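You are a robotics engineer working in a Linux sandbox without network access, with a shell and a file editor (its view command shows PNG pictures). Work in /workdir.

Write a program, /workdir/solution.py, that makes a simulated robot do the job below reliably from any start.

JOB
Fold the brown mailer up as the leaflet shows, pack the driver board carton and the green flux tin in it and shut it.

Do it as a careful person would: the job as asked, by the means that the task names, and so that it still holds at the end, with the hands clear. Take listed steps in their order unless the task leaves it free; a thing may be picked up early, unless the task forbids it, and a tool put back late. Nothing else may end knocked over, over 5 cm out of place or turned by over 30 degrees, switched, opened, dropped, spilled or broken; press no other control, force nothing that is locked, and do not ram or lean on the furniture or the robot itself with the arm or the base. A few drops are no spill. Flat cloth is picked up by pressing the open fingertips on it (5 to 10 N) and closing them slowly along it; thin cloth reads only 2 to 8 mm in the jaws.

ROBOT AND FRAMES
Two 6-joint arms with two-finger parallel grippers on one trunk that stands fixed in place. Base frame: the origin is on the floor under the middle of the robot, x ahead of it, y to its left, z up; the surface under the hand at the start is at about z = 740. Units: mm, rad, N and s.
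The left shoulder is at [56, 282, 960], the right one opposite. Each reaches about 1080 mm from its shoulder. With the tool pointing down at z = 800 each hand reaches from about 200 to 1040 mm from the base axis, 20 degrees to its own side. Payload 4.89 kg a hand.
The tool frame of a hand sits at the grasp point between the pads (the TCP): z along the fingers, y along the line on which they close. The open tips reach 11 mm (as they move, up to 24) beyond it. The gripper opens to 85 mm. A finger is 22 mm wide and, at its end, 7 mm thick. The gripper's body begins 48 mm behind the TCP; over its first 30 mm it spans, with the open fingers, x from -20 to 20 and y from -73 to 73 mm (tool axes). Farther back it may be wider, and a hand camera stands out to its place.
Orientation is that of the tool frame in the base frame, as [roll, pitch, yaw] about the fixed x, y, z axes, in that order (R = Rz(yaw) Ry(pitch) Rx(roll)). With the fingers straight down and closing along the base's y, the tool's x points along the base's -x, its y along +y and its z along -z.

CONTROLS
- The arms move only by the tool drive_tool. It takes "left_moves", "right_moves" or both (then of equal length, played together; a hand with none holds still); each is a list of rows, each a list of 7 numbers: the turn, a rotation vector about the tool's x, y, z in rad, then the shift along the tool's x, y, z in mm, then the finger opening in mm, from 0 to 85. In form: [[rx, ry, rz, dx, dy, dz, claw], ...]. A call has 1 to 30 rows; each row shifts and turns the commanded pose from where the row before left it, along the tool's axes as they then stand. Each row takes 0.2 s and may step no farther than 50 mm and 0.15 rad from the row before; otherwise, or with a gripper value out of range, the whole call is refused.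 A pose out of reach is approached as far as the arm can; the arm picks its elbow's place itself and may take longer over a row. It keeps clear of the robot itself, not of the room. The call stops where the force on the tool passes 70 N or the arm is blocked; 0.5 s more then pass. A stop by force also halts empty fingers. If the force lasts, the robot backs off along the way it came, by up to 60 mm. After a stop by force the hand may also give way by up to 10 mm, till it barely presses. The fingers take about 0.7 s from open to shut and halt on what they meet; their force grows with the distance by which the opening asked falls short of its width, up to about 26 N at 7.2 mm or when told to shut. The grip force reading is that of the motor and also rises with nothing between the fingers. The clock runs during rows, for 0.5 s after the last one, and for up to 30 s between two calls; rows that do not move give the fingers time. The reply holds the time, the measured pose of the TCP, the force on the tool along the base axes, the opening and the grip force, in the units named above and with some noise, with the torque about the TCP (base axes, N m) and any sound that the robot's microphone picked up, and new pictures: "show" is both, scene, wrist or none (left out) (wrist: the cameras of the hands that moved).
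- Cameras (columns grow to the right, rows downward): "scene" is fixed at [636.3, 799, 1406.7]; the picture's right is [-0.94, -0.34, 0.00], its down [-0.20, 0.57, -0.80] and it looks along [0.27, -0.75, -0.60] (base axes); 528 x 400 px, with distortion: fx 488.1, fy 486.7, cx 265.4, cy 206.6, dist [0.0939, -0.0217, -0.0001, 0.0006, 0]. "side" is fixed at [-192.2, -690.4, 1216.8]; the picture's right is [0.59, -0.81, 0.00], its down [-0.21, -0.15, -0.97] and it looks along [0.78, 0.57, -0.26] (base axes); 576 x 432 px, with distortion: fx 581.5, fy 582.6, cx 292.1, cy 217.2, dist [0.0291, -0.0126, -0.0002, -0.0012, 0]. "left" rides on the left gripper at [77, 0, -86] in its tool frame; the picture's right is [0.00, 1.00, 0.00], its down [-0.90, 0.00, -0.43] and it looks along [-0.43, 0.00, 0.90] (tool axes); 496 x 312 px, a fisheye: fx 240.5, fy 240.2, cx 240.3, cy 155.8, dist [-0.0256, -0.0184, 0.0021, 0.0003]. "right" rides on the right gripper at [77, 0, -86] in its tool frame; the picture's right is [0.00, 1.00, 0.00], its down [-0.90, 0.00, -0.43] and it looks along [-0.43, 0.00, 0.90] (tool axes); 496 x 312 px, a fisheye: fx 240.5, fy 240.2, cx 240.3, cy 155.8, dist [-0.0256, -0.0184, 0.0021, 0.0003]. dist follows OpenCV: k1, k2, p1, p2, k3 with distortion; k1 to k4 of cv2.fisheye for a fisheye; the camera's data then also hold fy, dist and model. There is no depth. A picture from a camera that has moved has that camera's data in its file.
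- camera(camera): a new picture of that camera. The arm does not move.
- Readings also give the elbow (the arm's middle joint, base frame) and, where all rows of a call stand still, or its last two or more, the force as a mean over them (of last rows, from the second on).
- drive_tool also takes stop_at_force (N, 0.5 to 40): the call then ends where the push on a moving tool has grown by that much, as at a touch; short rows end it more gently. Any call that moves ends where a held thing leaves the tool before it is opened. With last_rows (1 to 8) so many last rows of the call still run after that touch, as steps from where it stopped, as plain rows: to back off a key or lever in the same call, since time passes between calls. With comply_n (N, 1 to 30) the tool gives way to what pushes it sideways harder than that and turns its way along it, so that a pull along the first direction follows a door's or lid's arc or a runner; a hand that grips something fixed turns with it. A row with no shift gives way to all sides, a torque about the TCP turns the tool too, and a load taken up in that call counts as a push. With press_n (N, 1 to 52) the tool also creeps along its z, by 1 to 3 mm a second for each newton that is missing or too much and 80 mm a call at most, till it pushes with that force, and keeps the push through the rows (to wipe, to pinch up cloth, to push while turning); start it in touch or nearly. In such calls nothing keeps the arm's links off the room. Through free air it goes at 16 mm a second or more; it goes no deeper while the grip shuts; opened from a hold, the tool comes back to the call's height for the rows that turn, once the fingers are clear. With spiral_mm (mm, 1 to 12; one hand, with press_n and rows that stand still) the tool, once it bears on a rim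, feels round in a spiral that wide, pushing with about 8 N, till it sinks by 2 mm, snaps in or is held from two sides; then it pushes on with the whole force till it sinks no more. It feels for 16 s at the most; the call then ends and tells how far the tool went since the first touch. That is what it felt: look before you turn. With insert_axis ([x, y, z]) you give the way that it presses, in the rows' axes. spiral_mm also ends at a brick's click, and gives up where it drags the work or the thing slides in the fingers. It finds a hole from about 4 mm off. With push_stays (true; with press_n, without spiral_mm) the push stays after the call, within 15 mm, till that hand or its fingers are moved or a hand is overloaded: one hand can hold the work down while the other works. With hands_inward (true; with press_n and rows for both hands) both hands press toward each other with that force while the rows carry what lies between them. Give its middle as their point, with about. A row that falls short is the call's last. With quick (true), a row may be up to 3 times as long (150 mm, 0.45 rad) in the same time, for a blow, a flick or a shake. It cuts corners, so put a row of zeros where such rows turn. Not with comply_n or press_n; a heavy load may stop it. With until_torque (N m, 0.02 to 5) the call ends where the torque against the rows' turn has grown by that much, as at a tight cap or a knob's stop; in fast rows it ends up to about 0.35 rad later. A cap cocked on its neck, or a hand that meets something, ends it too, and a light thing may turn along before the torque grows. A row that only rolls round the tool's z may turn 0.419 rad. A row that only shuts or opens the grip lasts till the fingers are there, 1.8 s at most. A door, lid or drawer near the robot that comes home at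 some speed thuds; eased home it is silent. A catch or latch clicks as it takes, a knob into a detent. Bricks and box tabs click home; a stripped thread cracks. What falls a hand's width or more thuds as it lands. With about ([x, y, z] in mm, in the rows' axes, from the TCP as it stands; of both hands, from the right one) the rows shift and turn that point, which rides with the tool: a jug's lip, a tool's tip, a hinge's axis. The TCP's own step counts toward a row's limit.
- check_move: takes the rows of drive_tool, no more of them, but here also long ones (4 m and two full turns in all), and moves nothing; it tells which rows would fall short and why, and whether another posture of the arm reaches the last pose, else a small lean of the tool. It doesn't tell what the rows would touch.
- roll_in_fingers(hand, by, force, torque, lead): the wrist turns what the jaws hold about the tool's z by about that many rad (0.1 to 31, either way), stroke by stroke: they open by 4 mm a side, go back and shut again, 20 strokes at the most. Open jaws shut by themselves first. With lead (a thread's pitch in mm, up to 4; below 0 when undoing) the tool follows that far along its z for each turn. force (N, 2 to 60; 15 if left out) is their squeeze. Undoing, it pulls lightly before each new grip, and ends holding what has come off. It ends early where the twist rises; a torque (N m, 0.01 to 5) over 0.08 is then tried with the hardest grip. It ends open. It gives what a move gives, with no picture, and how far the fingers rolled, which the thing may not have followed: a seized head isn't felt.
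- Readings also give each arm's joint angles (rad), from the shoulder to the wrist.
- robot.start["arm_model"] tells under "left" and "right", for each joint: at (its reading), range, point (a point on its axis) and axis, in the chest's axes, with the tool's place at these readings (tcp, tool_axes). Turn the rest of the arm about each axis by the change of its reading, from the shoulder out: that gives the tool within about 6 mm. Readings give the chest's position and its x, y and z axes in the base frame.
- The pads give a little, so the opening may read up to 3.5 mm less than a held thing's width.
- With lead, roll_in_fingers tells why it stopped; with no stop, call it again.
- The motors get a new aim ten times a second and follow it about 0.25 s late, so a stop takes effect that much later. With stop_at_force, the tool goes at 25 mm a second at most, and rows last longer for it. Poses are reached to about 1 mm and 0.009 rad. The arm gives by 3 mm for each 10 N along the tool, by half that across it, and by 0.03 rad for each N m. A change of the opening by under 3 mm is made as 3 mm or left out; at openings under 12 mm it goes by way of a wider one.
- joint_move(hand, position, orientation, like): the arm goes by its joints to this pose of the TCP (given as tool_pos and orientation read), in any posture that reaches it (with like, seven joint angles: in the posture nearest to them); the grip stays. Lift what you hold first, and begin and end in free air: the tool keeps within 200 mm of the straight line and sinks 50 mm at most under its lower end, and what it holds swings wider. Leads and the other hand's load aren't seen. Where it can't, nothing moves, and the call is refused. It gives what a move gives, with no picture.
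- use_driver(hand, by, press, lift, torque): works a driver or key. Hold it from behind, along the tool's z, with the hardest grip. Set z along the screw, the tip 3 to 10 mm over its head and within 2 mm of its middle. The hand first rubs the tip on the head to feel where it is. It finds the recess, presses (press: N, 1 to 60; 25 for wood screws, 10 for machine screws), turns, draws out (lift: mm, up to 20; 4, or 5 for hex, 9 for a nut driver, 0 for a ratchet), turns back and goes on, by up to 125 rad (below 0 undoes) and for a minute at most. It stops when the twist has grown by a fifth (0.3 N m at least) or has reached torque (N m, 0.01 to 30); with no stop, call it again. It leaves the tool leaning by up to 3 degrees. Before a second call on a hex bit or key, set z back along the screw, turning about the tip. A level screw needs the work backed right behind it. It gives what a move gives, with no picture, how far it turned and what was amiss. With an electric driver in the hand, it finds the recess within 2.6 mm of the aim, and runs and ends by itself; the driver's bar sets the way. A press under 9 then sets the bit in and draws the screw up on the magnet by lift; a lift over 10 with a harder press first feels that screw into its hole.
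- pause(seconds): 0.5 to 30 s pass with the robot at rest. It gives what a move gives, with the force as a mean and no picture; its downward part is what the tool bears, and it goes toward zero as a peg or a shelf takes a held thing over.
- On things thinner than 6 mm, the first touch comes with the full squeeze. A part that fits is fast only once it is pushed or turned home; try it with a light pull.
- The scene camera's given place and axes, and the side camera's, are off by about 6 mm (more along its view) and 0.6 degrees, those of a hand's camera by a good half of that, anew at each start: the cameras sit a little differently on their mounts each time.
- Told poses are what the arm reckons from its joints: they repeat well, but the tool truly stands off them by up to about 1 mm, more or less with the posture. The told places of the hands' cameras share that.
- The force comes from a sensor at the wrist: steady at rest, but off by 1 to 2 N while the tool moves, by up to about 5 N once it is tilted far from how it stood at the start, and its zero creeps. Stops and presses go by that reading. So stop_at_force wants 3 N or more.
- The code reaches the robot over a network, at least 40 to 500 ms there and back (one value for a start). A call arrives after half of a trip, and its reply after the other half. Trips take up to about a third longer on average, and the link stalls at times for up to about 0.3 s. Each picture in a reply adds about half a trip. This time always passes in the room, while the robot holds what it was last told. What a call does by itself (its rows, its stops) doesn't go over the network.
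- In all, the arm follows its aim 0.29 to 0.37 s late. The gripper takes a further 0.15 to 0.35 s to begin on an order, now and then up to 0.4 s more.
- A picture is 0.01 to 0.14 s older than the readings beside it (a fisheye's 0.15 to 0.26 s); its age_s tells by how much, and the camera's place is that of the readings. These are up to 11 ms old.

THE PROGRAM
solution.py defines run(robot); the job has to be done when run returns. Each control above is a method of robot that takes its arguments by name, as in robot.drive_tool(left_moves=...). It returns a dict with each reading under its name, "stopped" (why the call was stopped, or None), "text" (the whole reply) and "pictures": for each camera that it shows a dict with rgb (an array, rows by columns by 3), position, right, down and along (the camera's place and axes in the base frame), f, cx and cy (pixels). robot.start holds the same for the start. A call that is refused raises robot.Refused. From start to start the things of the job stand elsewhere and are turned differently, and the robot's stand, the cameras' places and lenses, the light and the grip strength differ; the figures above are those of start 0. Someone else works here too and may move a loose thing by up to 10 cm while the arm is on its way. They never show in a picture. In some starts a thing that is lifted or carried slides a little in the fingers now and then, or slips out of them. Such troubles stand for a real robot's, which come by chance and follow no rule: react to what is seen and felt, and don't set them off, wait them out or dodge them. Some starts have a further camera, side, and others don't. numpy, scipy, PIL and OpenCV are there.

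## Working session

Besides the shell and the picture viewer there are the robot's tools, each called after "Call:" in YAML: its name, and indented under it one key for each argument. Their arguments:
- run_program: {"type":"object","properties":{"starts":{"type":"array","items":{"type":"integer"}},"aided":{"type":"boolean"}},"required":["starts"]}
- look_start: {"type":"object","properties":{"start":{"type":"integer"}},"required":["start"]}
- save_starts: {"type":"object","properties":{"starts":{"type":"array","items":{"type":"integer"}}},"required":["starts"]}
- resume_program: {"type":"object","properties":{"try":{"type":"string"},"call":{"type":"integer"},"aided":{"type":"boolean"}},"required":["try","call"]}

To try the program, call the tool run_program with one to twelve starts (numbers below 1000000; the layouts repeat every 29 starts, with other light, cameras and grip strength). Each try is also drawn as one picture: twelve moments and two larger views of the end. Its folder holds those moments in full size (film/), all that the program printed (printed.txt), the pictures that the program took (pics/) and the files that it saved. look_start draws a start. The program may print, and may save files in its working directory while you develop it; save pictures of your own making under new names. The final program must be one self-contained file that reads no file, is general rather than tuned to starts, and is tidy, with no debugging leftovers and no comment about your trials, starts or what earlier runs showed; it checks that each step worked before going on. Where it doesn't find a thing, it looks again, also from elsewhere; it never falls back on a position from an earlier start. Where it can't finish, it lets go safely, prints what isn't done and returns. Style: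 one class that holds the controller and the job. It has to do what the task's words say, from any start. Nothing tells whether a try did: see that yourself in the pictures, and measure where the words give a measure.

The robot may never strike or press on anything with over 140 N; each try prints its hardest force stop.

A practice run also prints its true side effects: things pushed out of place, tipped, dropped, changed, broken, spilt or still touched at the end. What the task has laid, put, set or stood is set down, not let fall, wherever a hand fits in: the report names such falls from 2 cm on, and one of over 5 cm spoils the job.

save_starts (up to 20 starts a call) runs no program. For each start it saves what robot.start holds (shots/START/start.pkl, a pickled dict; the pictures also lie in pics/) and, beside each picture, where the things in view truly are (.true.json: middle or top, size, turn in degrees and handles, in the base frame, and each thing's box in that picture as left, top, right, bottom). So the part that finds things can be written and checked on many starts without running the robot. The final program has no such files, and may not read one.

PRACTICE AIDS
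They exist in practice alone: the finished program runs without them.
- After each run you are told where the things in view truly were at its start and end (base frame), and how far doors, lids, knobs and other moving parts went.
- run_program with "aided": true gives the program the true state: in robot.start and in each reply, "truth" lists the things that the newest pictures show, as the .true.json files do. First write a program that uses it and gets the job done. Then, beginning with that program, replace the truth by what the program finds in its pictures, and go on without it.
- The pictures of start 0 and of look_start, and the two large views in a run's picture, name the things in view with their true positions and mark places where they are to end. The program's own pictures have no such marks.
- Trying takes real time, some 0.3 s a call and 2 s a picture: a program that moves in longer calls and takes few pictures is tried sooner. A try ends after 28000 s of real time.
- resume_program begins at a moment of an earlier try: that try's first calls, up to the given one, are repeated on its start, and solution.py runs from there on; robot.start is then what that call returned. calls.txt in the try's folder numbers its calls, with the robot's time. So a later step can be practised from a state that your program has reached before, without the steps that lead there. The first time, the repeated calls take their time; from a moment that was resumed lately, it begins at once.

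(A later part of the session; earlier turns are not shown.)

View /workdir/tmp/m.png

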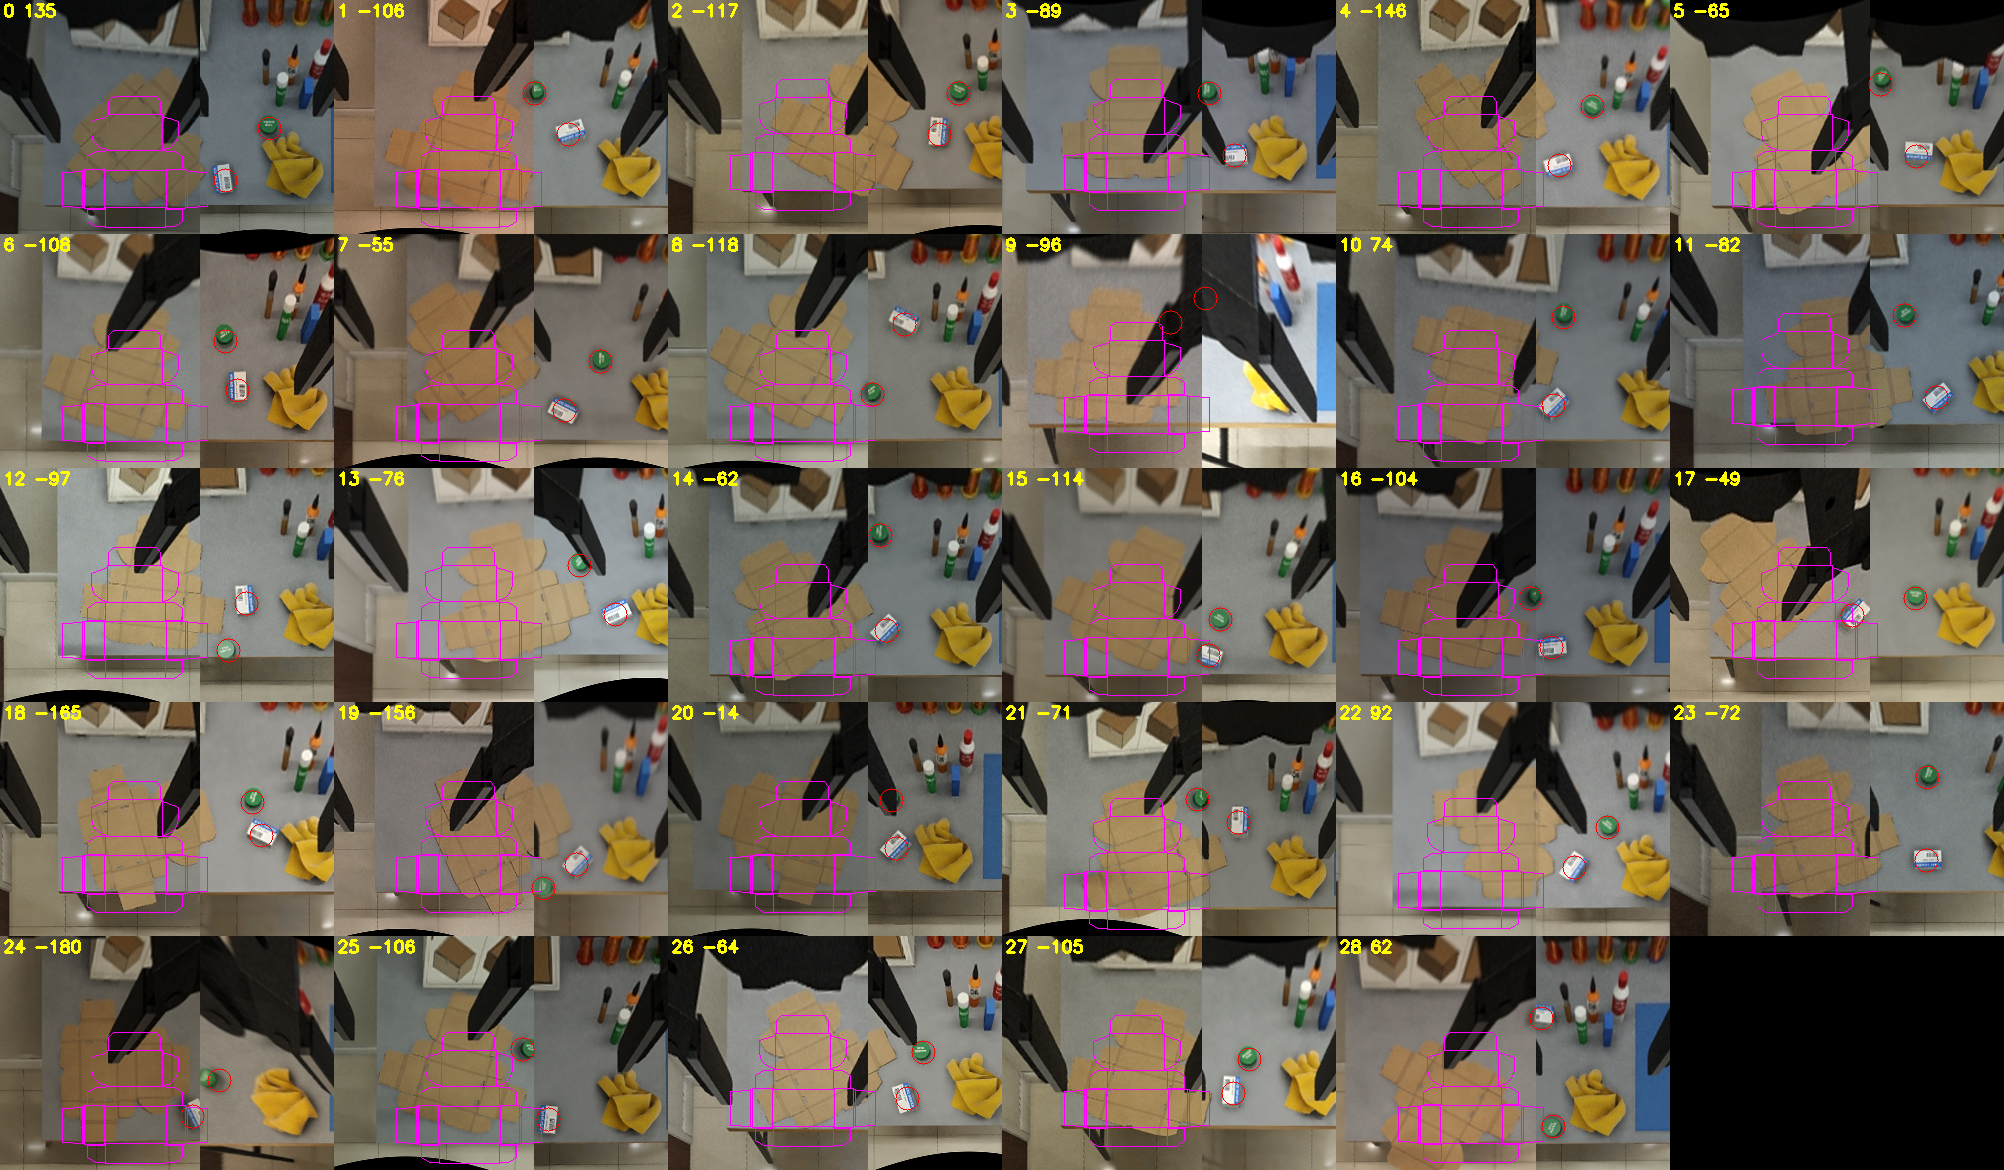

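```bash
cd /workdir; cat dev/lib.py; cat go.sh lg.sh lg2.sh; ls dev tmp runs
```

```text
import numpy as np, time
from scipy.spatial.transform import Rotation as Rot
np.set_printoptions(precision=2,suppress=True,linewidth=200)
L,Rr='left','right'
def V(*a): return np.array(a,float)
def unit(v): v=np.array(v,float); return v/np.linalg.norm(v)
def rot(axis,deg): return Rot.from_rotvec(unit(axis)*np.radians(deg)).as_matrix()
X,Y,Z=np.eye(3)
def axes(z,x):
    z=unit(z); x=np.array(x,float); x=unit(x-z*(x@z)); return np.column_stack([x,np.cross(z,x),z])
def tipz(g): return np.sqrt(57.5**2-(g/2-5.7)**2)-33.0
class Far(Exception): pass
class C:
    def __init__(s,r):
        s.r=r; s.last=r.start; s.cmd={}; s.g={}
        for h in(L,Rr):
            s.sync(h); g=r.start[h+'_finger_gap']; s.g[h]=0 if g<6 else min(85,g)
        s.loose={L:True,Rr:True}; s.parts={}; s.B=None; s.read(r.start)
    def meas(s,h): return np.array(s.last[h+'_tool_pos']),Rot.from_euler('xyz',s.last[h+'_orientation']).as_matrix()
    def sync(s,h): s.cmd[h]=s.meas(h)
    def read(s,o):
        if 'left_tool_pos' in o: s.last=o
        s.now={}
        for t in o.get('truth') or []:
            n=t['name'].replace('brown mailer ','')
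            s.parts[n]=t
            if 'now' in t: s.now[n]=t['now']
    def setB(s):
        m=s.parts['brown mailer']; s.B=(V(m['centre'][0],m['centre'][1],740),rot(Z,m['yaw']))
    def W(s,p,R,off=(0,0,0),g=0):
        """pose in blank frame of the tip point (plus tool offset) -> TCP pose"""
        o,Q=s.B; R=Q@R
        return o+Q@np.array(p,float)-R@(V(0,0,tipz(g))+off),R,g
    def out(s,*a):
        with open('log.txt','a') as f: print(*a,file=f)
    def log(s,tag='',hands=(L,Rr)):
        o=s.last; m=s.parts.get('brown mailer'); t=f"[{tag}] {o['clock']:.0f}s"
        f=lambda v,k=1:'('+' '.join(f'{x:.{k}f}' for x in v)+')'
        for h in(L,Rr):
            p,R=s.meas(h); Q=s.B[1] if s.B else np.eye(3); b=s.B[0] if s.B else 0
            t+=' '+h[0].upper()
            if h in hands: t+=f(Q.T@(p+R[:,2]*tipz(o[h+'_finger_gap'])-b))+f"g{o[h+'_finger_gap']:.0f}"
            if h in hands and np.linalg.norm(p-s.cmd[h][0])>2: t+='e'+f(Q.T@(p-s.cmd[h][0]),0)
            t+='F'+f(Q.T@np.array(o[h+'_ft_force']),1 if h in hands else 0)
        if o['stopped']: t+=' STOP '+str(o['stopped'])[11:80]
        for k in o:
            if 'sound' in k or 'heard' in k: t+=f' {k}={o[k]}'
        sh=lambda n:''.join(w[0] if w!='wing' else 'W' for w in n.split())
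        if m:
            d=s.B[1].T@(V(*m['centre'])-s.B[0]); dy=(m['yaw']-np.degrees(np.arctan2(s.B[1][1,0],s.B[1][0,0]))+180)%360-180
            t+=f" |box{f(d,0)}{dy:.0f}"+(f" t{m['tilt']}" if m['tilt'] else '')+' '+' '.join(f'{sh(n)}={a:.0f}' for n,a in sorted(s.now.items()) if abs(a)>0.5)
        s.out(t)
    def move(s,left=None,right=None,step=40,turn=0.13,hold=0,tag=None,**kw):
        paths={h:(p if isinstance(p,list) else [p]) for h,p in((L,left),(Rr,right)) if p is not None}
        n=max(len(p) for p in paths.values()); seq={h:[] for h in paths}; cur={h:(*s.cmd[h],s.g[h]) for h in paths}
        for i in range(n):
            nx={h:p[min(i,len(p)-1)] for h,p in paths.items()}
            rv={h:Rot.from_matrix(cur[h][1].T@nx[h][1]).as_rotvec() for h in paths}
            k=int(max(1,*[np.ceil(max(np.linalg.norm(nx[h][0]-cur[h][0])/step,np.linalg.norm(rv[h])/turn)-1e-6) for h in paths]))
            for h in paths:
                for j in range(1,k+1):
                    seq[h].append((cur[h][0]+(nx[h][0]-cur[h][0])*j/k,cur[h][1]@Rot.from_rotvec(rv[h]*j/k).as_matrix(),nx[h][2]))
            cur=nx
        for h in paths: seq[h]+=[seq[h][-1]]*hold
        N=len(seq[h])
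        for a in range(0,N,30):
            args=dict(kw)
            if a+30<N: args.pop('show',None)
            for h in paths:
                rows=[]; p0,R0=s.cmd[h]
                for p,R,g in seq[h][a:a+30]:
                    rows.append([float(x) for x in(*Rot.from_matrix(R0.T@R).as_rotvec(),*(R0.T@(p-p0)),g)]); p0,R0=p,R
                args[h+'_moves']=rows; s.cmd[h]=(p0,R0); s.g[h]=g
            o=s.r.drive_tool(**args); s.read(o)
            note=o['text'].split(']]')[-1].strip()
            if note and 'as much as was asked' not in note: s.out('   NOTE',note[:400])
            for h in paths:
                if s.loose[h] and np.linalg.norm(s.meas(h)[0]-s.cmd[h][0])<35: s.sync(h)
                s.loose[h]='press_n' in kw
            if not o['stopped'] and 'press_n' not in kw and any(np.linalg.norm(s.meas(h)[0]-s.cmd[h][0])>20 for h in paths):
                s.log('FAR '+str(tag)); raise Far
            if o['stopped'] or 'press_n' in kw or 'comply_n' in kw:
                for h in paths: s.sync(h)
                if o['stopped']: break
        if tag is not None: s.log(tag,paths)
        if s.parts['brown mailer']['centre'][2]<700: raise Far
        return o
    def rel(s,h,d,g=None,**kw):
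        p,R=s.cmd[h]; return s.move(**{h:(p+s.B[1]@np.array(d,float),R,s.g[h] if g is None else g)},**kw)
    def pic(s,*cams):
        for c in cams: o=s.r.camera(camera=c); s.read(o)
        return o
    def wait(s,t,tag=None):
        s.read(s.r.pause(seconds=t))
        if tag is not None: s.log(tag)
    def press(s,h,n=25,tag='press'):
        R=s.cmd[h][1]
        return s.rel(h,[0,0,0],hold=2,press_n=n,push_stays=True,insert_axis=[float(x) for x in R.T@-Z],tag=tag)
def cs(a): return np.cos(np.radians(a)),np.sin(np.radians(a))
def lean(out,a,cam=1):
    """hand leaning toward 'out' by a degrees; cam=1: camera on the out side"""
    out=V(*out,0); c,s=cs(a)
    return axes(-out*s-Z*c,cam*(out*c-Z*s))
TIP=np.array([[sx*11,sy*7.5,0] for sx in(-1,1) for sy in(-1,1)]+[[sx*10,sy*13,-6] for sx in(-1,1) for sy in(-1,1)],float)
def hand(d,cam):
    """d: from tip to wrist; cam: side on which the camera stands"""
    return axes(-unit(d),cam)
def tilt(out,a): 
    c,s=cs(a); return unit(V(*out,0))*s+Z*c
def touch(p,n,R,gap=1.5):
    """tip centre when the tip rests on the plane through p with normal n"""
    return V(*p)+n*(gap+np.max(-(TIP@R.T)@n))
SIDE={L:-1,Rr:1}
OTHER={L:Rr,Rr:L}
def az(a,lean_): return tilt(cs(a),lean_)
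def polar(th,r,n):
    c,s=cs(th); return r*c+n*s,1.5+r*s-n*c
def lean2(lx,ly,roll=0):
    a=np.hypot(lx,ly)+1e-9; return rot((-ly,lx,1e-9),a)@hand(Z,rot(Z,roll)@-Y)
def off(R,n): return np.max(-(TIP@R.T)@n)+1.5
class J(C):
    def ready(s,h,z=150):
        k=SIDE[h]; return s.W([k*190,-40,z],lean2(k*35,0))
    def hold(s,h,x,y,R,n=25,pre=None,**kw):
        p=touch((x,y,3),Z,R,3)
        s.move(**{h:(pre or [])+[s.W(p+Z*70,R),s.W(p+Z*15,R),s.W(p,R)]},**kw)
        s.press(h,n)
    def lift(s,h,z=75):
        p,R=s.cmd[h]; return (p+Z*z,R,s.g[h])
    def see(s,tag='see'):
        s.pic('scene'); s.log(tag,())
    def slide(s,h,dy):
        R=s.cmd[h][1]
        s.rel(h,[0,dy,0],step=5,hold=1,press_n=15,push_stays=True,insert_axis=[float(x) for x in R.T@-Z],tag='slide')
    def back(s,first=True):
        S=hand(az(-73,66),-Z); P=lambda a:hand(az(180,55),V(0,*cs(min(a*1.2,90))))
        def peg(a,x=-58):
            u,z=polar(a,190,np.interp(a,[15,40,100],[44,29,15])); return s.W([x,56.5+u,z],P(a))
        def on(a,r=44,x=35,lx=-18,n=0):
            R=lean2(lx,np.interp(a,[90,125,160],[30,14,0]),90); c,sn=cs(a); u,z=polar(a,r,off(R,V(0,sn,-c))+n); return s.W([x,56.5+u,z],R)
        if first:
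            s.move(left=[s.W([-150,150,120],lean2(-35,0,80)),s.W([-105,243,70],P(0)),s.W([-100,243,17],P(0))],right=[s.W([110,-140,150],hand(az(-60,35),-Y)),s.W([30,-95,60],S),s.W([30,-95,16],S)],tag='pre')
            s.move(right=s.W([30,-95,-7],S),step=6,tag='seesaw')
            s.move(left=s.W([-58,243,17],P(0)),step=15,tag='under')
            s.move(right=[s.W([30,-95,25],S),s.W([76,-23,45],S),s.W(touch((76,-23,3),Z,S,3),S)],step=14)
            s.press(Rr,25)
            s.move(left=[peg(a) for a in range(20,91,7)],tag='90')
        s.move(left=[peg(a) for a in np.linspace(97,132,5)]+[on(130,150,-30,-28),on(128,100,0,-20),on(126)],step=25,tag='slid')
        s.move(left=[on(a) for a in np.linspace(131,152,5)],tag='152'); s.see()
        s.move(right=s.lift(Rr,15),tag='up')
        s.move(right=[s.W([110,-135,35],S),s.W([40,-140,-20],lean2(5,-65))],tag='out')
        s.move(left=[on(154),on(154,n=-10)],step=5,hold=18,tag='held')
        s.move(left=[on(150,n=3),on(125),on(100,n=5),on(90,110,n=30)]); s.see('back')
    def front(s):
        def peg(a,n=0):
            R=lean2(np.interp(a,[60,150],[5,20]),np.interp(a,[0,60,150],[-65,-58,-5])); c,sn=cs(a)
            u,z=polar(a,42,off(R,V(0,-sn,-c))+n+np.interp(a,[0,30],[8,0])); return s.W([40,-56.5-u,z],R)
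        H=lean2(-10,-23)
        s.move(right=peg(0,4),left=[s.W([-130,130,230],lean2(-30,10,70)),s.W([-190,40,210],lean2(-30,-10,20)),s.W([-100,-20,170],H)],tag='pre')
        s.hold(L,-35,31,H)
        s.move(right=[peg(a) for a in np.linspace(5,146,17)],tag=146); s.see()
        s.move(left=[s.W([-42,8,75],H),s.W([-110,-10,150],lean2(-35,-10))])
        s.move(right=[peg(154),peg(154,-10)],step=5,hold=18,tag='held'); s.see()
        s.move(right=[peg(150,3),peg(125),peg(100,3),peg(85,20)]); s.see('front')
    def ear(s,h,sy,top=152,t=2):
        k=SIDE[h]
        def peg(a,n=0,r=38,z=16):
            R=lean2(k*50,sy*np.interp(a,[0,90],[15,0])); c,sn=cs(a); n+=off(R,V(k*sn,sy*c,0))
            return s.W([k*(90+r*c+n*sn),sy*(58-r*sn+n*c),z],R)
        s.move(**{h:[peg(-25,10,85,70),peg(-25,10,75),peg(-25,8)]},tag='pre')
        s.move(**{h:[peg(a) for a in np.linspace(-20,top,15)]},hold=int(t*5),tag=top); s.see()
        s.move(**{h:[peg(a) for a in np.linspace(top-15,60,5)]+[peg(60,25,38,30),peg(60,60,38,70)]}); s.see('ear')
    def side(s,h,ln=14,first=True):
        k=SIDE[h]
        def up(a,n=0,y=-38,r=106):
            R=lean2(k*np.interp(a,[0,45,95],[58,55,30]),-5,k*np.interp(a,[35,95],[0,90])); c,sn=cs(a)
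            u,z=polar(a,r,off(R,V(k*sn,0,-c))+n+np.interp(a,[0,40],[9,0])); return s.W([k*(93+u),y,z],R)
        def over(a,n=0):
            R=lean2(k*np.interp(a,[0,90,140],[30,15,0]),-3,k*90); c,sn=cs(a); n+=off(R,V(k*c,0,sn)); r=np.interp(a,[0,60,120],[48,44,53])
            return s.W([k*(np.interp(a,[0,90,180],[93,89,86.1])-r*sn+n*c),np.interp(a,[0,120],[-36,-20]),59.7+r*c+n*sn],R)
        if first:
            p,R,g=up(0,5,-45,145)
            s.move(**{h:[(p+Z*90,R,g),(p,R,g)]},tag='pre')
            s.move(**{h:[up(0,5)]+[up(a) for a in np.linspace(0,90,12)]},step=20,tag='90'); s.see()
        R=lean2(-k*ln,-3,k*90)
        s.move(**{h:[over(a) for a in np.linspace(10,135,12)]+[s.W([k*47,-12,18],R),s.W([k*55,-8,10],R)]},step=15,tag='low'); s.see()
        s.move(**{h:s.W([k*76,-8,14],R)},step=4,tag='pre'); s.see()
        s.rel(h,[0,0,0],hold=10,press_n=26,push_stays=True,insert_axis=[float(x) for x in s.cmd[h][1].T@s.B[1]@unit([k,0,0.2])],tag='push'); s.see()
        s.move(**{h:s.W([k*40,-8,25],R)})
        R=lean2(k*5,-3,k*90)
        s.move(**{h:[s.W([k*55,0,75],R),s.W([k*80,5,72],R),s.W([k*80,5,64],R)]},step=20,tag='top')
        s.rel(h,[0,0,0],hold=8,press_n=28,tag='click'); s.see()
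        s.rel(h,[0,0,40],tag='off'); s.see()
    def pinch(s,h,ly=-26,y=-9):
        k=SIDE[h]; R=lean2(0,ly)
        s.move(**{h:[s.W([k*89.5,y-38,110],R,g=45),s.W([k*89.5,y,29],R,g=45)]},tag='around')
        s.move(**{h:s.W([k*89.5,y,24],R,g=0)},hold=3,tag='pinch'); s.see()
    def flap(s,h,top=108):
        k=SIDE[h]; R0=lean2(k*40,0,-k*90); G=V(0,57.5,59.5)
        def at(a,g,d=0,r=24):
            b=rot(X,-np.interp(a,[50,105],[0,9])); Q=b@rot(X,a); p,R,_=s.W(G+b@V(0,0,109.5)+Q@(V(k*48,0,r)-R0[:,2]*d),Q@R0); return p,R,g
        s.move(**{h:[s.W([k*150,-20,200],lean2(k*35,0,0),g=40),at(0,40,70),at(0,40)]},tag='around')
        s.move(**{h:at(0,0)},hold=3,tag='pinch')
        s.move(**{h:[at(a,0) for a in np.linspace(7,top,15)]},hold=10,tag=top); s.see()
        s.move(**{h:[at(a,0) for a in np.linspace(top-7,60,7)]+[at(58,24)]},hold=3,tag='open')
        s.move(**{h:at(58,24,70)},tag='flap'); s.see()
    def carry(s,h,x,y,yaw=-90):
        o,Q=s.B; o2,Q2=V(x,y,740),rot(Z,yaw); p,R=s.cmd[h]; D=Q2@Q.T
        s.B=(o2,Q2); s.move(**{h:(o2+D@(p-o),D@R,s.g[h])},step=15,tag='carry')
    def wing(s,h,top=174,t=3):
        k=SIDE[h]
        def peg(a,n=0,r=32,z=87):
            R=lean2(k*np.interp(a,[0,90,170],[55,55,35]),np.interp(a,[0,90,170],[15,-10,-42])); c,sn=cs(a); n+=off(R,V(k*sn,c,0))
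            return s.W([k*(82+r*c+n*sn),58-r*sn+n*c,z],R)
        s.move(**{h:[peg(40,30,110,170),peg(0,15,85),peg(0,10)]},tag='pre')
        s.move(**{h:[peg(a) for a in np.linspace(0,top,17)]},tag=top); s.see()
        s.move(**{h:peg(top,-8)},hold=int(t*5),tag='held'); s.see()
        s.move(**{h:[peg(a) for a in np.linspace(top-10,80,7)]+[peg(80,50)]}); s.see('wing')
    def letgo(s,h):
        p,R=s.cmd[h]
        s.move(**{h:(p,R,36)},hold=3)
        s.move(**{h:(p-R[:,2]*95,R,36)},tag='free')
    def ledge(s,h,n=25):
        k=SIDE[h]; R=lean2(k*25,0,k*90)
        s.move(**{h:[s.W([k*125,-20,120],R),s.W([k*99,0,75],R),s.W([k*99,0,62],R)]},tag='ledge'); s.press(h,n)
    def shut(s,h,th=112,r=35):
        k=SIDE[h]; y0=57
        def pose(A,B):
            d=B-A; R=lean2(0,-np.degrees(np.arctan2(d[2],d[1])),k*90); g=np.linalg.norm(d); return s.W((A+B)/2,R,g=g)
        def vee(a,t,slack=0):
            c,sn=cs(a); fc,fs=cs(a-t); A=V(0,y0-109.5*c-r*fc+1.5*fs+np.clip(fs*37,0,7.5),59.5+109.5*sn+r*fs+1.5*fc)
            u=V(0,*cs(np.interp(a,[22,60,90],[26,8,0]))); n=V(0,sn,c)
            return pose(A,A+u*((1.5+slack-(A-V(0,y0,59.5))@n)/(u@n)))
        p,R,g=vee(90,45,12)
        s.move(**{h:[s.W([k*90,-40,235],lean2(k*15,0,k*60),g=g),(p+Z*30,R,g),(p,R,g)]},tag='pre')
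        s.move(**{h:[vee(90,t,np.interp(t,[45,90,th],[12,8,1])) for t in np.linspace(52,th,9)]},tag='flap'); s.see()
        for A in(np.linspace(86,50,10),[47,44,41,38,35,32],[30,28,26],[24,22,20]):
            s.move(**{h:[vee(a,th) for a in A]},step=5,tag=A[-1]); s.see()
        s.move(**{h:pose(V(0,-56,72),V(0,-15,84))},step=4,tag='fwd'); s.see()
        s.move(**{h:pose(V(0,-68,66),V(0,-19,74))},step=4,tag='fwd'); s.see()
        s.move(**{h:pose(V(0,-74,48),V(0,-25,56))},step=4,hold=10,tag='down'); s.see()
        s.move(**{h:pose(V(0,-74,68),V(0,-25,76))},step=4,tag='up'); s.see()
        s.move(**{h:pose(V(0,-90,108),V(0,-41,116))},step=10,tag='up'); s.see()
cat dev/lib.py "$@" > solution.py; python3 dev/dry.py; date +%T
date +%T; d=$(ls -d runs/*|tail -1); echo $d; cat $d/log.txt
./lg.sh | sed 's/[lr][fb]e=[89][0-9]//g;s/[lr][io]w=[89][0-9]//g;s/[lr]wt=[89][0-9]//g;s/  */ /g'; tail -1 $(ls -d runs/*|tail -1)/calls.txt
dev:
dry.py
e1.py
e2.py
e3.py
e4.py
geo.py
kin.py
lib.py
lib_030.py

runs:
003_start3
004_start3
005_start3
006_start3
007_start3
008_start3
009_start3
010_start3
011_start3
012_start3
013_start3
014_start3
015_start3
016_start3
017_start3
018_start3
019_start3
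020_start3
021_start3
022_start3
023_start3
024_start3
025_start3
026_start3
027_start3
028_start3
029_start3
030_start3

tmp:
a.png
b.png
cam.py
hand.py
m.png
mont.py
ov.py
ov0.png
ov12.png
ov24.png
parts.py
rect.py
s0.png
t1.py
t2.py
t3.py
t4.py
top.py
truth.json
```

```bash
cd /workdir; cat dev/dry.py dev/kin.py tmp/cam.py; cat dev/e4.py; cat dev/geo.py
```

```text
"""dry run of solution.py: follows the rows with IK, flags rows out of reach"""
import sys,runpy,numpy as np,os
sys.path.insert(0,'/workdir/dev')
from kin import ARM
from scipy.spatial.transform import Rotation as Rot
c=[float(x) for x in sys.argv[1:3]] or [682,185]
class Fake:
    class Refused(Exception): pass
    def __init__(s):
        s.q={h:ARM[h].at.copy() for h in ARM}; s.P={h:ARM[h].fk(s.q[h])[:2] for h in ARM}; s.g={h:85. for h in ARM}; s.t=0; s.n=0; s.start=s.o()
    def o(s):
        o=dict(stopped=None,text='',clock=s.t,pictures={},truth=[dict(name='brown mailer',centre=[*c,741],yaw=-90,tilt=0),dict(name='driver board carton',centre=[734,-98,748],yaw=-85),dict(name='green flux tin',centre=[921,-22,748],yaw=0)])
        for h in ARM:
            o[h+'_tool_pos']=s.P[h][0]; o[h+'_orientation']=Rot.from_matrix(s.P[h][1]).as_euler('xyz'); o[h+'_finger_gap']=s.g[h]; o[h+'_ft_force']=[0,0,0]; o[h+'_moment']=[0,0,0]; o[h+'_grasp_force']=0
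        return o
    def drive_tool(s,**kw):
        s.n+=1
        for h in ARM:
            bad=None; sing=9
            for i,r in enumerate(kw.get(h+'_moves') or []):
                assert np.linalg.norm(r[:3])<=0.1501 or np.linalg.norm(r[:2])<1e-6,r; assert np.linalg.norm(r[3:6])<=50
                p,R=s.P[h]; s.P[h]=(p+R@r[3:6],R@Rot.from_rotvec(r[:3]).as_matrix()); s.g[h]=r[6]
                s.q[h],e=ARM[h].ik(*s.P[h],s.q[h]); sing=min(sing,abs(np.sin(s.q[h][4])),abs(np.sin(s.q[h][2])))
                if e>2 and not bad: bad=(i,round(e),s.q[h].round(2),s.P[h][0].round())
            if os.environ.get("Q") and kw.get(h+"_moves"): print(s.n,h,s.q[h].round(2),round(sing,2))
            if bad or sing<0.3:
                f=sys._getframe(1); w=[]
                while f: w.append(f'{f.f_code.co_name}:{f.f_lineno}'); f=f.f_back
                print('call',s.n,h,'BAD' if bad else 'sing',bad or round(sing,2),w[1:3])
        s.t+=0.2*len(kw.get('left_moves') or kw.get('right_moves'))+0.7
        return s.o()
    def camera(s,**kw): return s.o()
    def pause(s,seconds): s.t+=seconds; return s.o()
os.chdir('/tmp'); r=Fake(); runpy.run_path('/workdir/solution.py')['run'](r); np.set_printoptions(precision=2); print('dry ok',r.n,'calls',round(r.t),'s')
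import numpy as np,pickle
from scipy.spatial.transform import Rotation as Rot
class Arm:
    def __init__(s,m):
        k=[0,1,3,4,5,6]
        s.at=np.array(m['at'])[k]; s.rng=np.array(m['range'])[k]; s.pt=np.array(m['point'])[k]+[0,0,960]; s.ax=np.array(m['axis'])[k]
        s.ax/=np.linalg.norm(s.ax,axis=1)[:,None]
        s.tcp=np.array(m['tcp'])+[0,0,960]; s.R=Rot.from_matrix(np.array(m['tool_axes']).T).as_matrix()
    def fk(s,q):
        R=np.eye(3); t=np.zeros(3); P=[];A=[]
        for i in range(6):
            P.append(R@s.pt[i]+t); A.append(R@s.ax[i])
            Q=Rot.from_rotvec(s.ax[i]*(q[i]-s.at[i])).as_matrix()
            t=R@(s.pt[i]-Q@s.pt[i])+t; R=R@Q
        return R@s.tcp+t,R@s.R,np.array(P),np.array(A)
    def ik(s,p,R,q=None,n=60):
        q=(s.at if q is None else q).copy()
        for _ in range(n):
            t,Q,P,A=s.fk(q); e=np.r_[p-t,200*Rot.from_matrix(R@Q.T).as_rotvec()]
            if np.linalg.norm(e)<0.05: break
            J=np.c_[np.cross(A,t-P),200*A].T
            d=J.T@np.linalg.solve(J@J.T+100*np.eye(6),e); q=q+d*min(1,0.3/np.abs(d).max())
            q=np.clip(q,s.rng[:,0],s.rng[:,1])
        return q,np.linalg.norm(e)
st=pickle.load(open('/workdir/shots/0/start.pkl','rb'))
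ARM={h:Arm(st['arm_model'][h]) for h in('left','right')}
import json,numpy as np,cv2
from PIL import Image
def load(base):
    c=json.load(open(base+'.json')); c['rgb']=np.array(Image.open(base+'.png').convert('RGB'))
    for k in('position','right','down','along','dist'): c[k]=np.array(c[k],float)
    return c
def project(c,P):
    d=np.asarray(P,float)-c['position']; x,y,z=d@c['right'],d@c['down'],d@c['along']; k=c['dist']
    if c['model']=='fisheye':
        r=np.hypot(x,y)+1e-9; t=np.arctan2(r,z); t2=t*t
        s=t*(1+t2*(k[0]+t2*(k[1]+t2*(k[2]+t2*k[3]))))/r; u,v=x*s,y*s
    else:
        z=np.maximum(z,1e-3);x,y=x/z,y/z; r2=x*x+y*y; s=1+r2*(k[0]+r2*(k[1]+r2*k[4]))
        u=x*s+2*k[2]*x*y+k[3]*(r2+2*x*x); v=y*s+k[2]*(r2+2*y*y)+2*k[3]*x*y
    return np.stack([u*c['f']+c['cx'],v*c['fy']+c['cy']],-1)
def plane(c,o,ex,ey,xs,ys):
    X,Y=np.meshgrid(xs,ys); P=np.array(o)+X[...,None]*np.array(ex)+Y[...,None]*np.array(ey)
    uv=project(c,P).astype(np.float32)
    return cv2.remap(c['rgb'],uv[...,0],uv[...,1],cv2.INTER_CUBIC)
def run(robot):
    s=J(robot); s.pic('scene'); s.setB()
    s.move(right=s.W([170,-20,120],lean2(35,-10,30)))
    s.ledge(Rr); s.letgo(L); s.see()
    s.move(left=s.W([-130,-70,190],lean2(-10,-15,-30),g=36))
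    s.shut(L)
    s.wait(5); s.see(); s.pic('left')
import numpy as np,sys
sys.path.insert(0,'/workdir/dev')
from lib import *
from kin import ARM
def mir(P,sx=1,sy=1): return np.array(P,float)*[sx,sy]
def rect(x0,x1,y0,y1): return np.array([[x0,y0],[x1,y0],[x1,y1],[x0,y1]],float)
EAR=[[90,60],[143,60],[143,97],[118,113],[90,113]]
WING=[[82+49*np.sin(a),167-49*np.cos(a)] for a in np.linspace(0,np.pi/2,6)]+[[131,202],[82,218]]
PAN={'base':(None,None,None,rect(-93,93,-56.5,56.5)),
 'fw':('base',(0,-56.5),-X,rect(-90,90,-114.5,-56.5)),'bw':('base',(0,56.5),X,rect(-90,90,56.5,114.5)),
 'l':('bw',(0,114.5),X,rect(-82,82,114.5,224)),'tf':('l',(0,224),X,np.array([[-78,224],[78,224],[78,264],[64,278],[-64,278],[-78,264]],float))}
for c,k in(('l',-1),('r',1)):
    a=-k*Y
    PAN[c+'fe']=('fw',(k*90,0),a,mir(EAR,k,-1)); PAN[c+'be']=('bw',(k*90,0),a,mir(EAR,k,1)); PAN[c+'lW']=('l',(k*82,0),a,mir(WING,k))
    PAN[c+'ow']=('base',(k*93,0),a,mir(rect(93,151.2,-57.5,57.5),k)); PAN[c+'wt']=(c+'ow',(k*151.2,0),a,mir(rect(151.2,158.1,-56,56),k))
    PAN[c+'iw']=(c+'wt',(k*158.1,0),a,mir([[158.1,-54],[217,-51],[217,51],[158.1,54]],k))
def frames(ang):
    T={'base':(np.eye(3),V(0,0,1.5))}
    for n,(p,h,a,P) in PAN.items():
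        if p:
            R,t=T[p]; Q=rot(a,ang.get(n,0)); h=V(*h,0); T[n]=(R@Q,t+R@(h-Q@h))
    return T
def pdist(pts,P):
    """signed distance of points (panel coords) to the prism"""
    q=pts[:,:2]; A=P; B=np.roll(P,-1,0); e=B-A
    s=np.sign(np.sum(A[:,0]*B[:,1]-A[:,1]*B[:,0]))
    d=q[:,None]-A; t=np.clip((d*e).sum(-1)/(e*e).sum(-1),0,1)
    dd=np.linalg.norm(d-t[...,None]*e,axis=-1).min(1)
    ins=((e[:,0]*d[...,1]-e[:,1]*d[...,0])*s>=0).all(1); dd=np.where(ins,-dd,dd); dz=np.abs(pts[:,2])-1.5
    return np.where((dd<0)&(dz<0),np.maximum(dd,dz),np.hypot(np.maximum(dd,0),np.maximum(dz,0)))
def box(x0,x1,y0,y1,z0,z1,h=4):
    f=lambda a,b:np.linspace(a,b,max(2,int(abs(b-a)/h)+1)); G=np.stack(np.meshgrid(f(x0,x1),f(y0,y1),f(z0,z1),indexing='ij'),-1)
    m=np.ones(G.shape[:3],bool); m[1:-1,1:-1,1:-1]=False; return G[m]
_c={}
def cloud(g):
    g=round(g)
    if g in _c: return _c[g]
    t=tipz(g); o={}
    for s,n in((1,'+'),(-1,'-')):
        f=[box(-11,11,g/2,g/2+7.5,t-37.5,t,2.5),box(-10,10,g/2+7,g/2+13,t-37,t-6,2.5)]
        o['pad'+n]=np.vstack(f)*[1,s,1]
        k=[]; w=62+11*g/85
        for z in np.arange(-78,t-33,4.):
            yo=np.interp(z,[-78,-65,t-45,t-33],[w-8,w,g/2+27,g/2+13]); yi=np.interp(z,[-60,t-45],[8,g/2+2])
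            k.append(box(-19,19,yi,yo,z,z+.1) if z<t-42 else box(-13,13,yi,yo,z,z+.1))
        o['link'+n]=np.vstack(k)*[1,s,1]
    a=np.linspace(0,2*np.pi,40); cyl=lambda r,z0,z1:np.array([[r*np.cos(u),r*np.sin(u),z] for u in a for z in np.arange(z0,z1+.1,6)])
    o['body']=np.vstack([box(-20,20,-40,40,-95,-46),cyl(38,-140,-80),box(-54,-30,-17,17,-122,-75)])
    o['cam']=np.vstack([box(63,99,-22,22,-115,-76),box(30,65,-15,15,-125,-105)])
    o['wrist']=cyl(42,-290,-140)
    _c[g]=o; return o
def tcp(p,R,g=0,off=(0,0,0)): return np.array(p,float)-R@(V(0,0,tipz(g))+off),R,g
def clear(pose,ang,E=32,lim=12,other=None):
    p,R,g=pose; T=frames(ang); out=[]
    for part,c in cloud(g).items():
        w=c@R.T+p
        for n,(Q,t) in T.items():
            d=pdist((w-t)@Q,PAN[n][3]).min()
            if d<lim: out.append((d,part,n))
        dy=-E-w[:,1]; dz=w[:,2]; d=np.where((dy<0)&(dz<0),np.maximum(dy,dz),np.hypot(np.maximum(dy,0),np.maximum(dz,0))).min()
        if d<lim: out.append((d,part,'TABLE'))
    if other is not None:
        from scipy.spatial import cKDTree
        a=np.vstack(list(cloud(g).values()))@R.T+p; b=np.vstack(list(cloud(other[2]).values()))@other[1].T+other[0]
        d=cKDTree(a[::3]).query(b[::3])[0].min()
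        if d<60: out.append((d,'','HAND'))
    best={}
    for d,part,n in sorted(out):
        best.setdefault((part[:3]=='pad',n),(d,part,n))
    return ' '.join(f'{part}/{n}:{d:.0f}' for d,part,n in best.values())
def reach(h,poses,c=(672,180),q=None):
    Q=rot(Z,-90); out=[]
    for p,R,g in poses:
        q,e=ARM[h].ik(V(*c,740)+Q@p,Q@R,q,150); out.append((round(e,1),np.round(q,2)))
    return out
def gap(pose,ang,name):
    p,R,g=pose; Q,t=frames(ang)[name]; w=np.vstack(list(cloud(g).values()))@R.T+p
    return pdist((w-t)@Q,PAN[name][3]).min()
def margin(pose,states,skip=(),E=42,sub=2):
    p,R,g=pose; C=cloud(g); m=(99,'')
    pads=np.vstack([C['pad+'],C['pad-']])[::sub]@R.T+p; rest=np.vstack([c for k,c in C.items() if k[:3]!='pad'])[::sub]@R.T+p
    for ang in states:
        for n,(Q,t) in frames(ang).items():
            for w,k in((rest,'rest'),(pads,'pad')):
                if k=='pad' and n in skip: continue
                q=(w-t)@Q; q=q[np.abs(q[:,2])<m[0]+2]
                if len(q):
                    d=pdist(q,PAN[n][3]).min()
                    if d<m[0]: m=(round(d,1),k+'/'+n)
    dy=-E-rest[:,1]; dz=rest[:,2]; d=np.where((dy<0)&(dz<0),np.maximum(dy,dz),np.hypot(np.maximum(dy,0),np.maximum(dz,0))).min()
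    return min(m,(round(d,1),'table'))
def ori(a,ln,roll):
    """roll 0: camera toward the robot"""
    R=hand(az(a,ln),-Y if abs(cs(a)[1])*cs(ln)[1]<0.9 else -Z); return R@rot(Z,roll)
def handgap(a,b):
    from scipy.spatial import cKDTree
    A=np.vstack(list(cloud(a[2]).values()))[::4]@a[1].T+a[0]; B=np.vstack(list(cloud(b[2]).values()))[::4]@b[1].T+b[0]
    return round(cKDTree(A).query(B)[0].min())
def place(f,ang,name,R,g=0,n0=45):
    for n in np.arange(n0,0,-1.):
        P=tcp(f(n),R,g)
        if gap(P,ang,name)<0.5: break
    return P,n
def search(f,bounds,n=400,top=5,seed=0):
    rg=np.random.default_rng(seed); b=np.array(bounds,float); res=[]
    for i in range(n):
        if i<n//2: x=rg.uniform(b[:,0],b[:,1])
        else:
            res.sort(key=lambda r:-r[0][0]); x=np.clip(res[rg.integers(6)][1]+rg.normal(size=len(b))*(b[:,1]-b[:,0])*0.07,b[:,0],b[:,1])
        res.append((f(*x),x))
    res.sort(key=lambda r:-r[0][0])
    for r,x in res[:top]: print('  ',[float(v) if not isinstance(v,str) else v for v in r],np.round(x))
```

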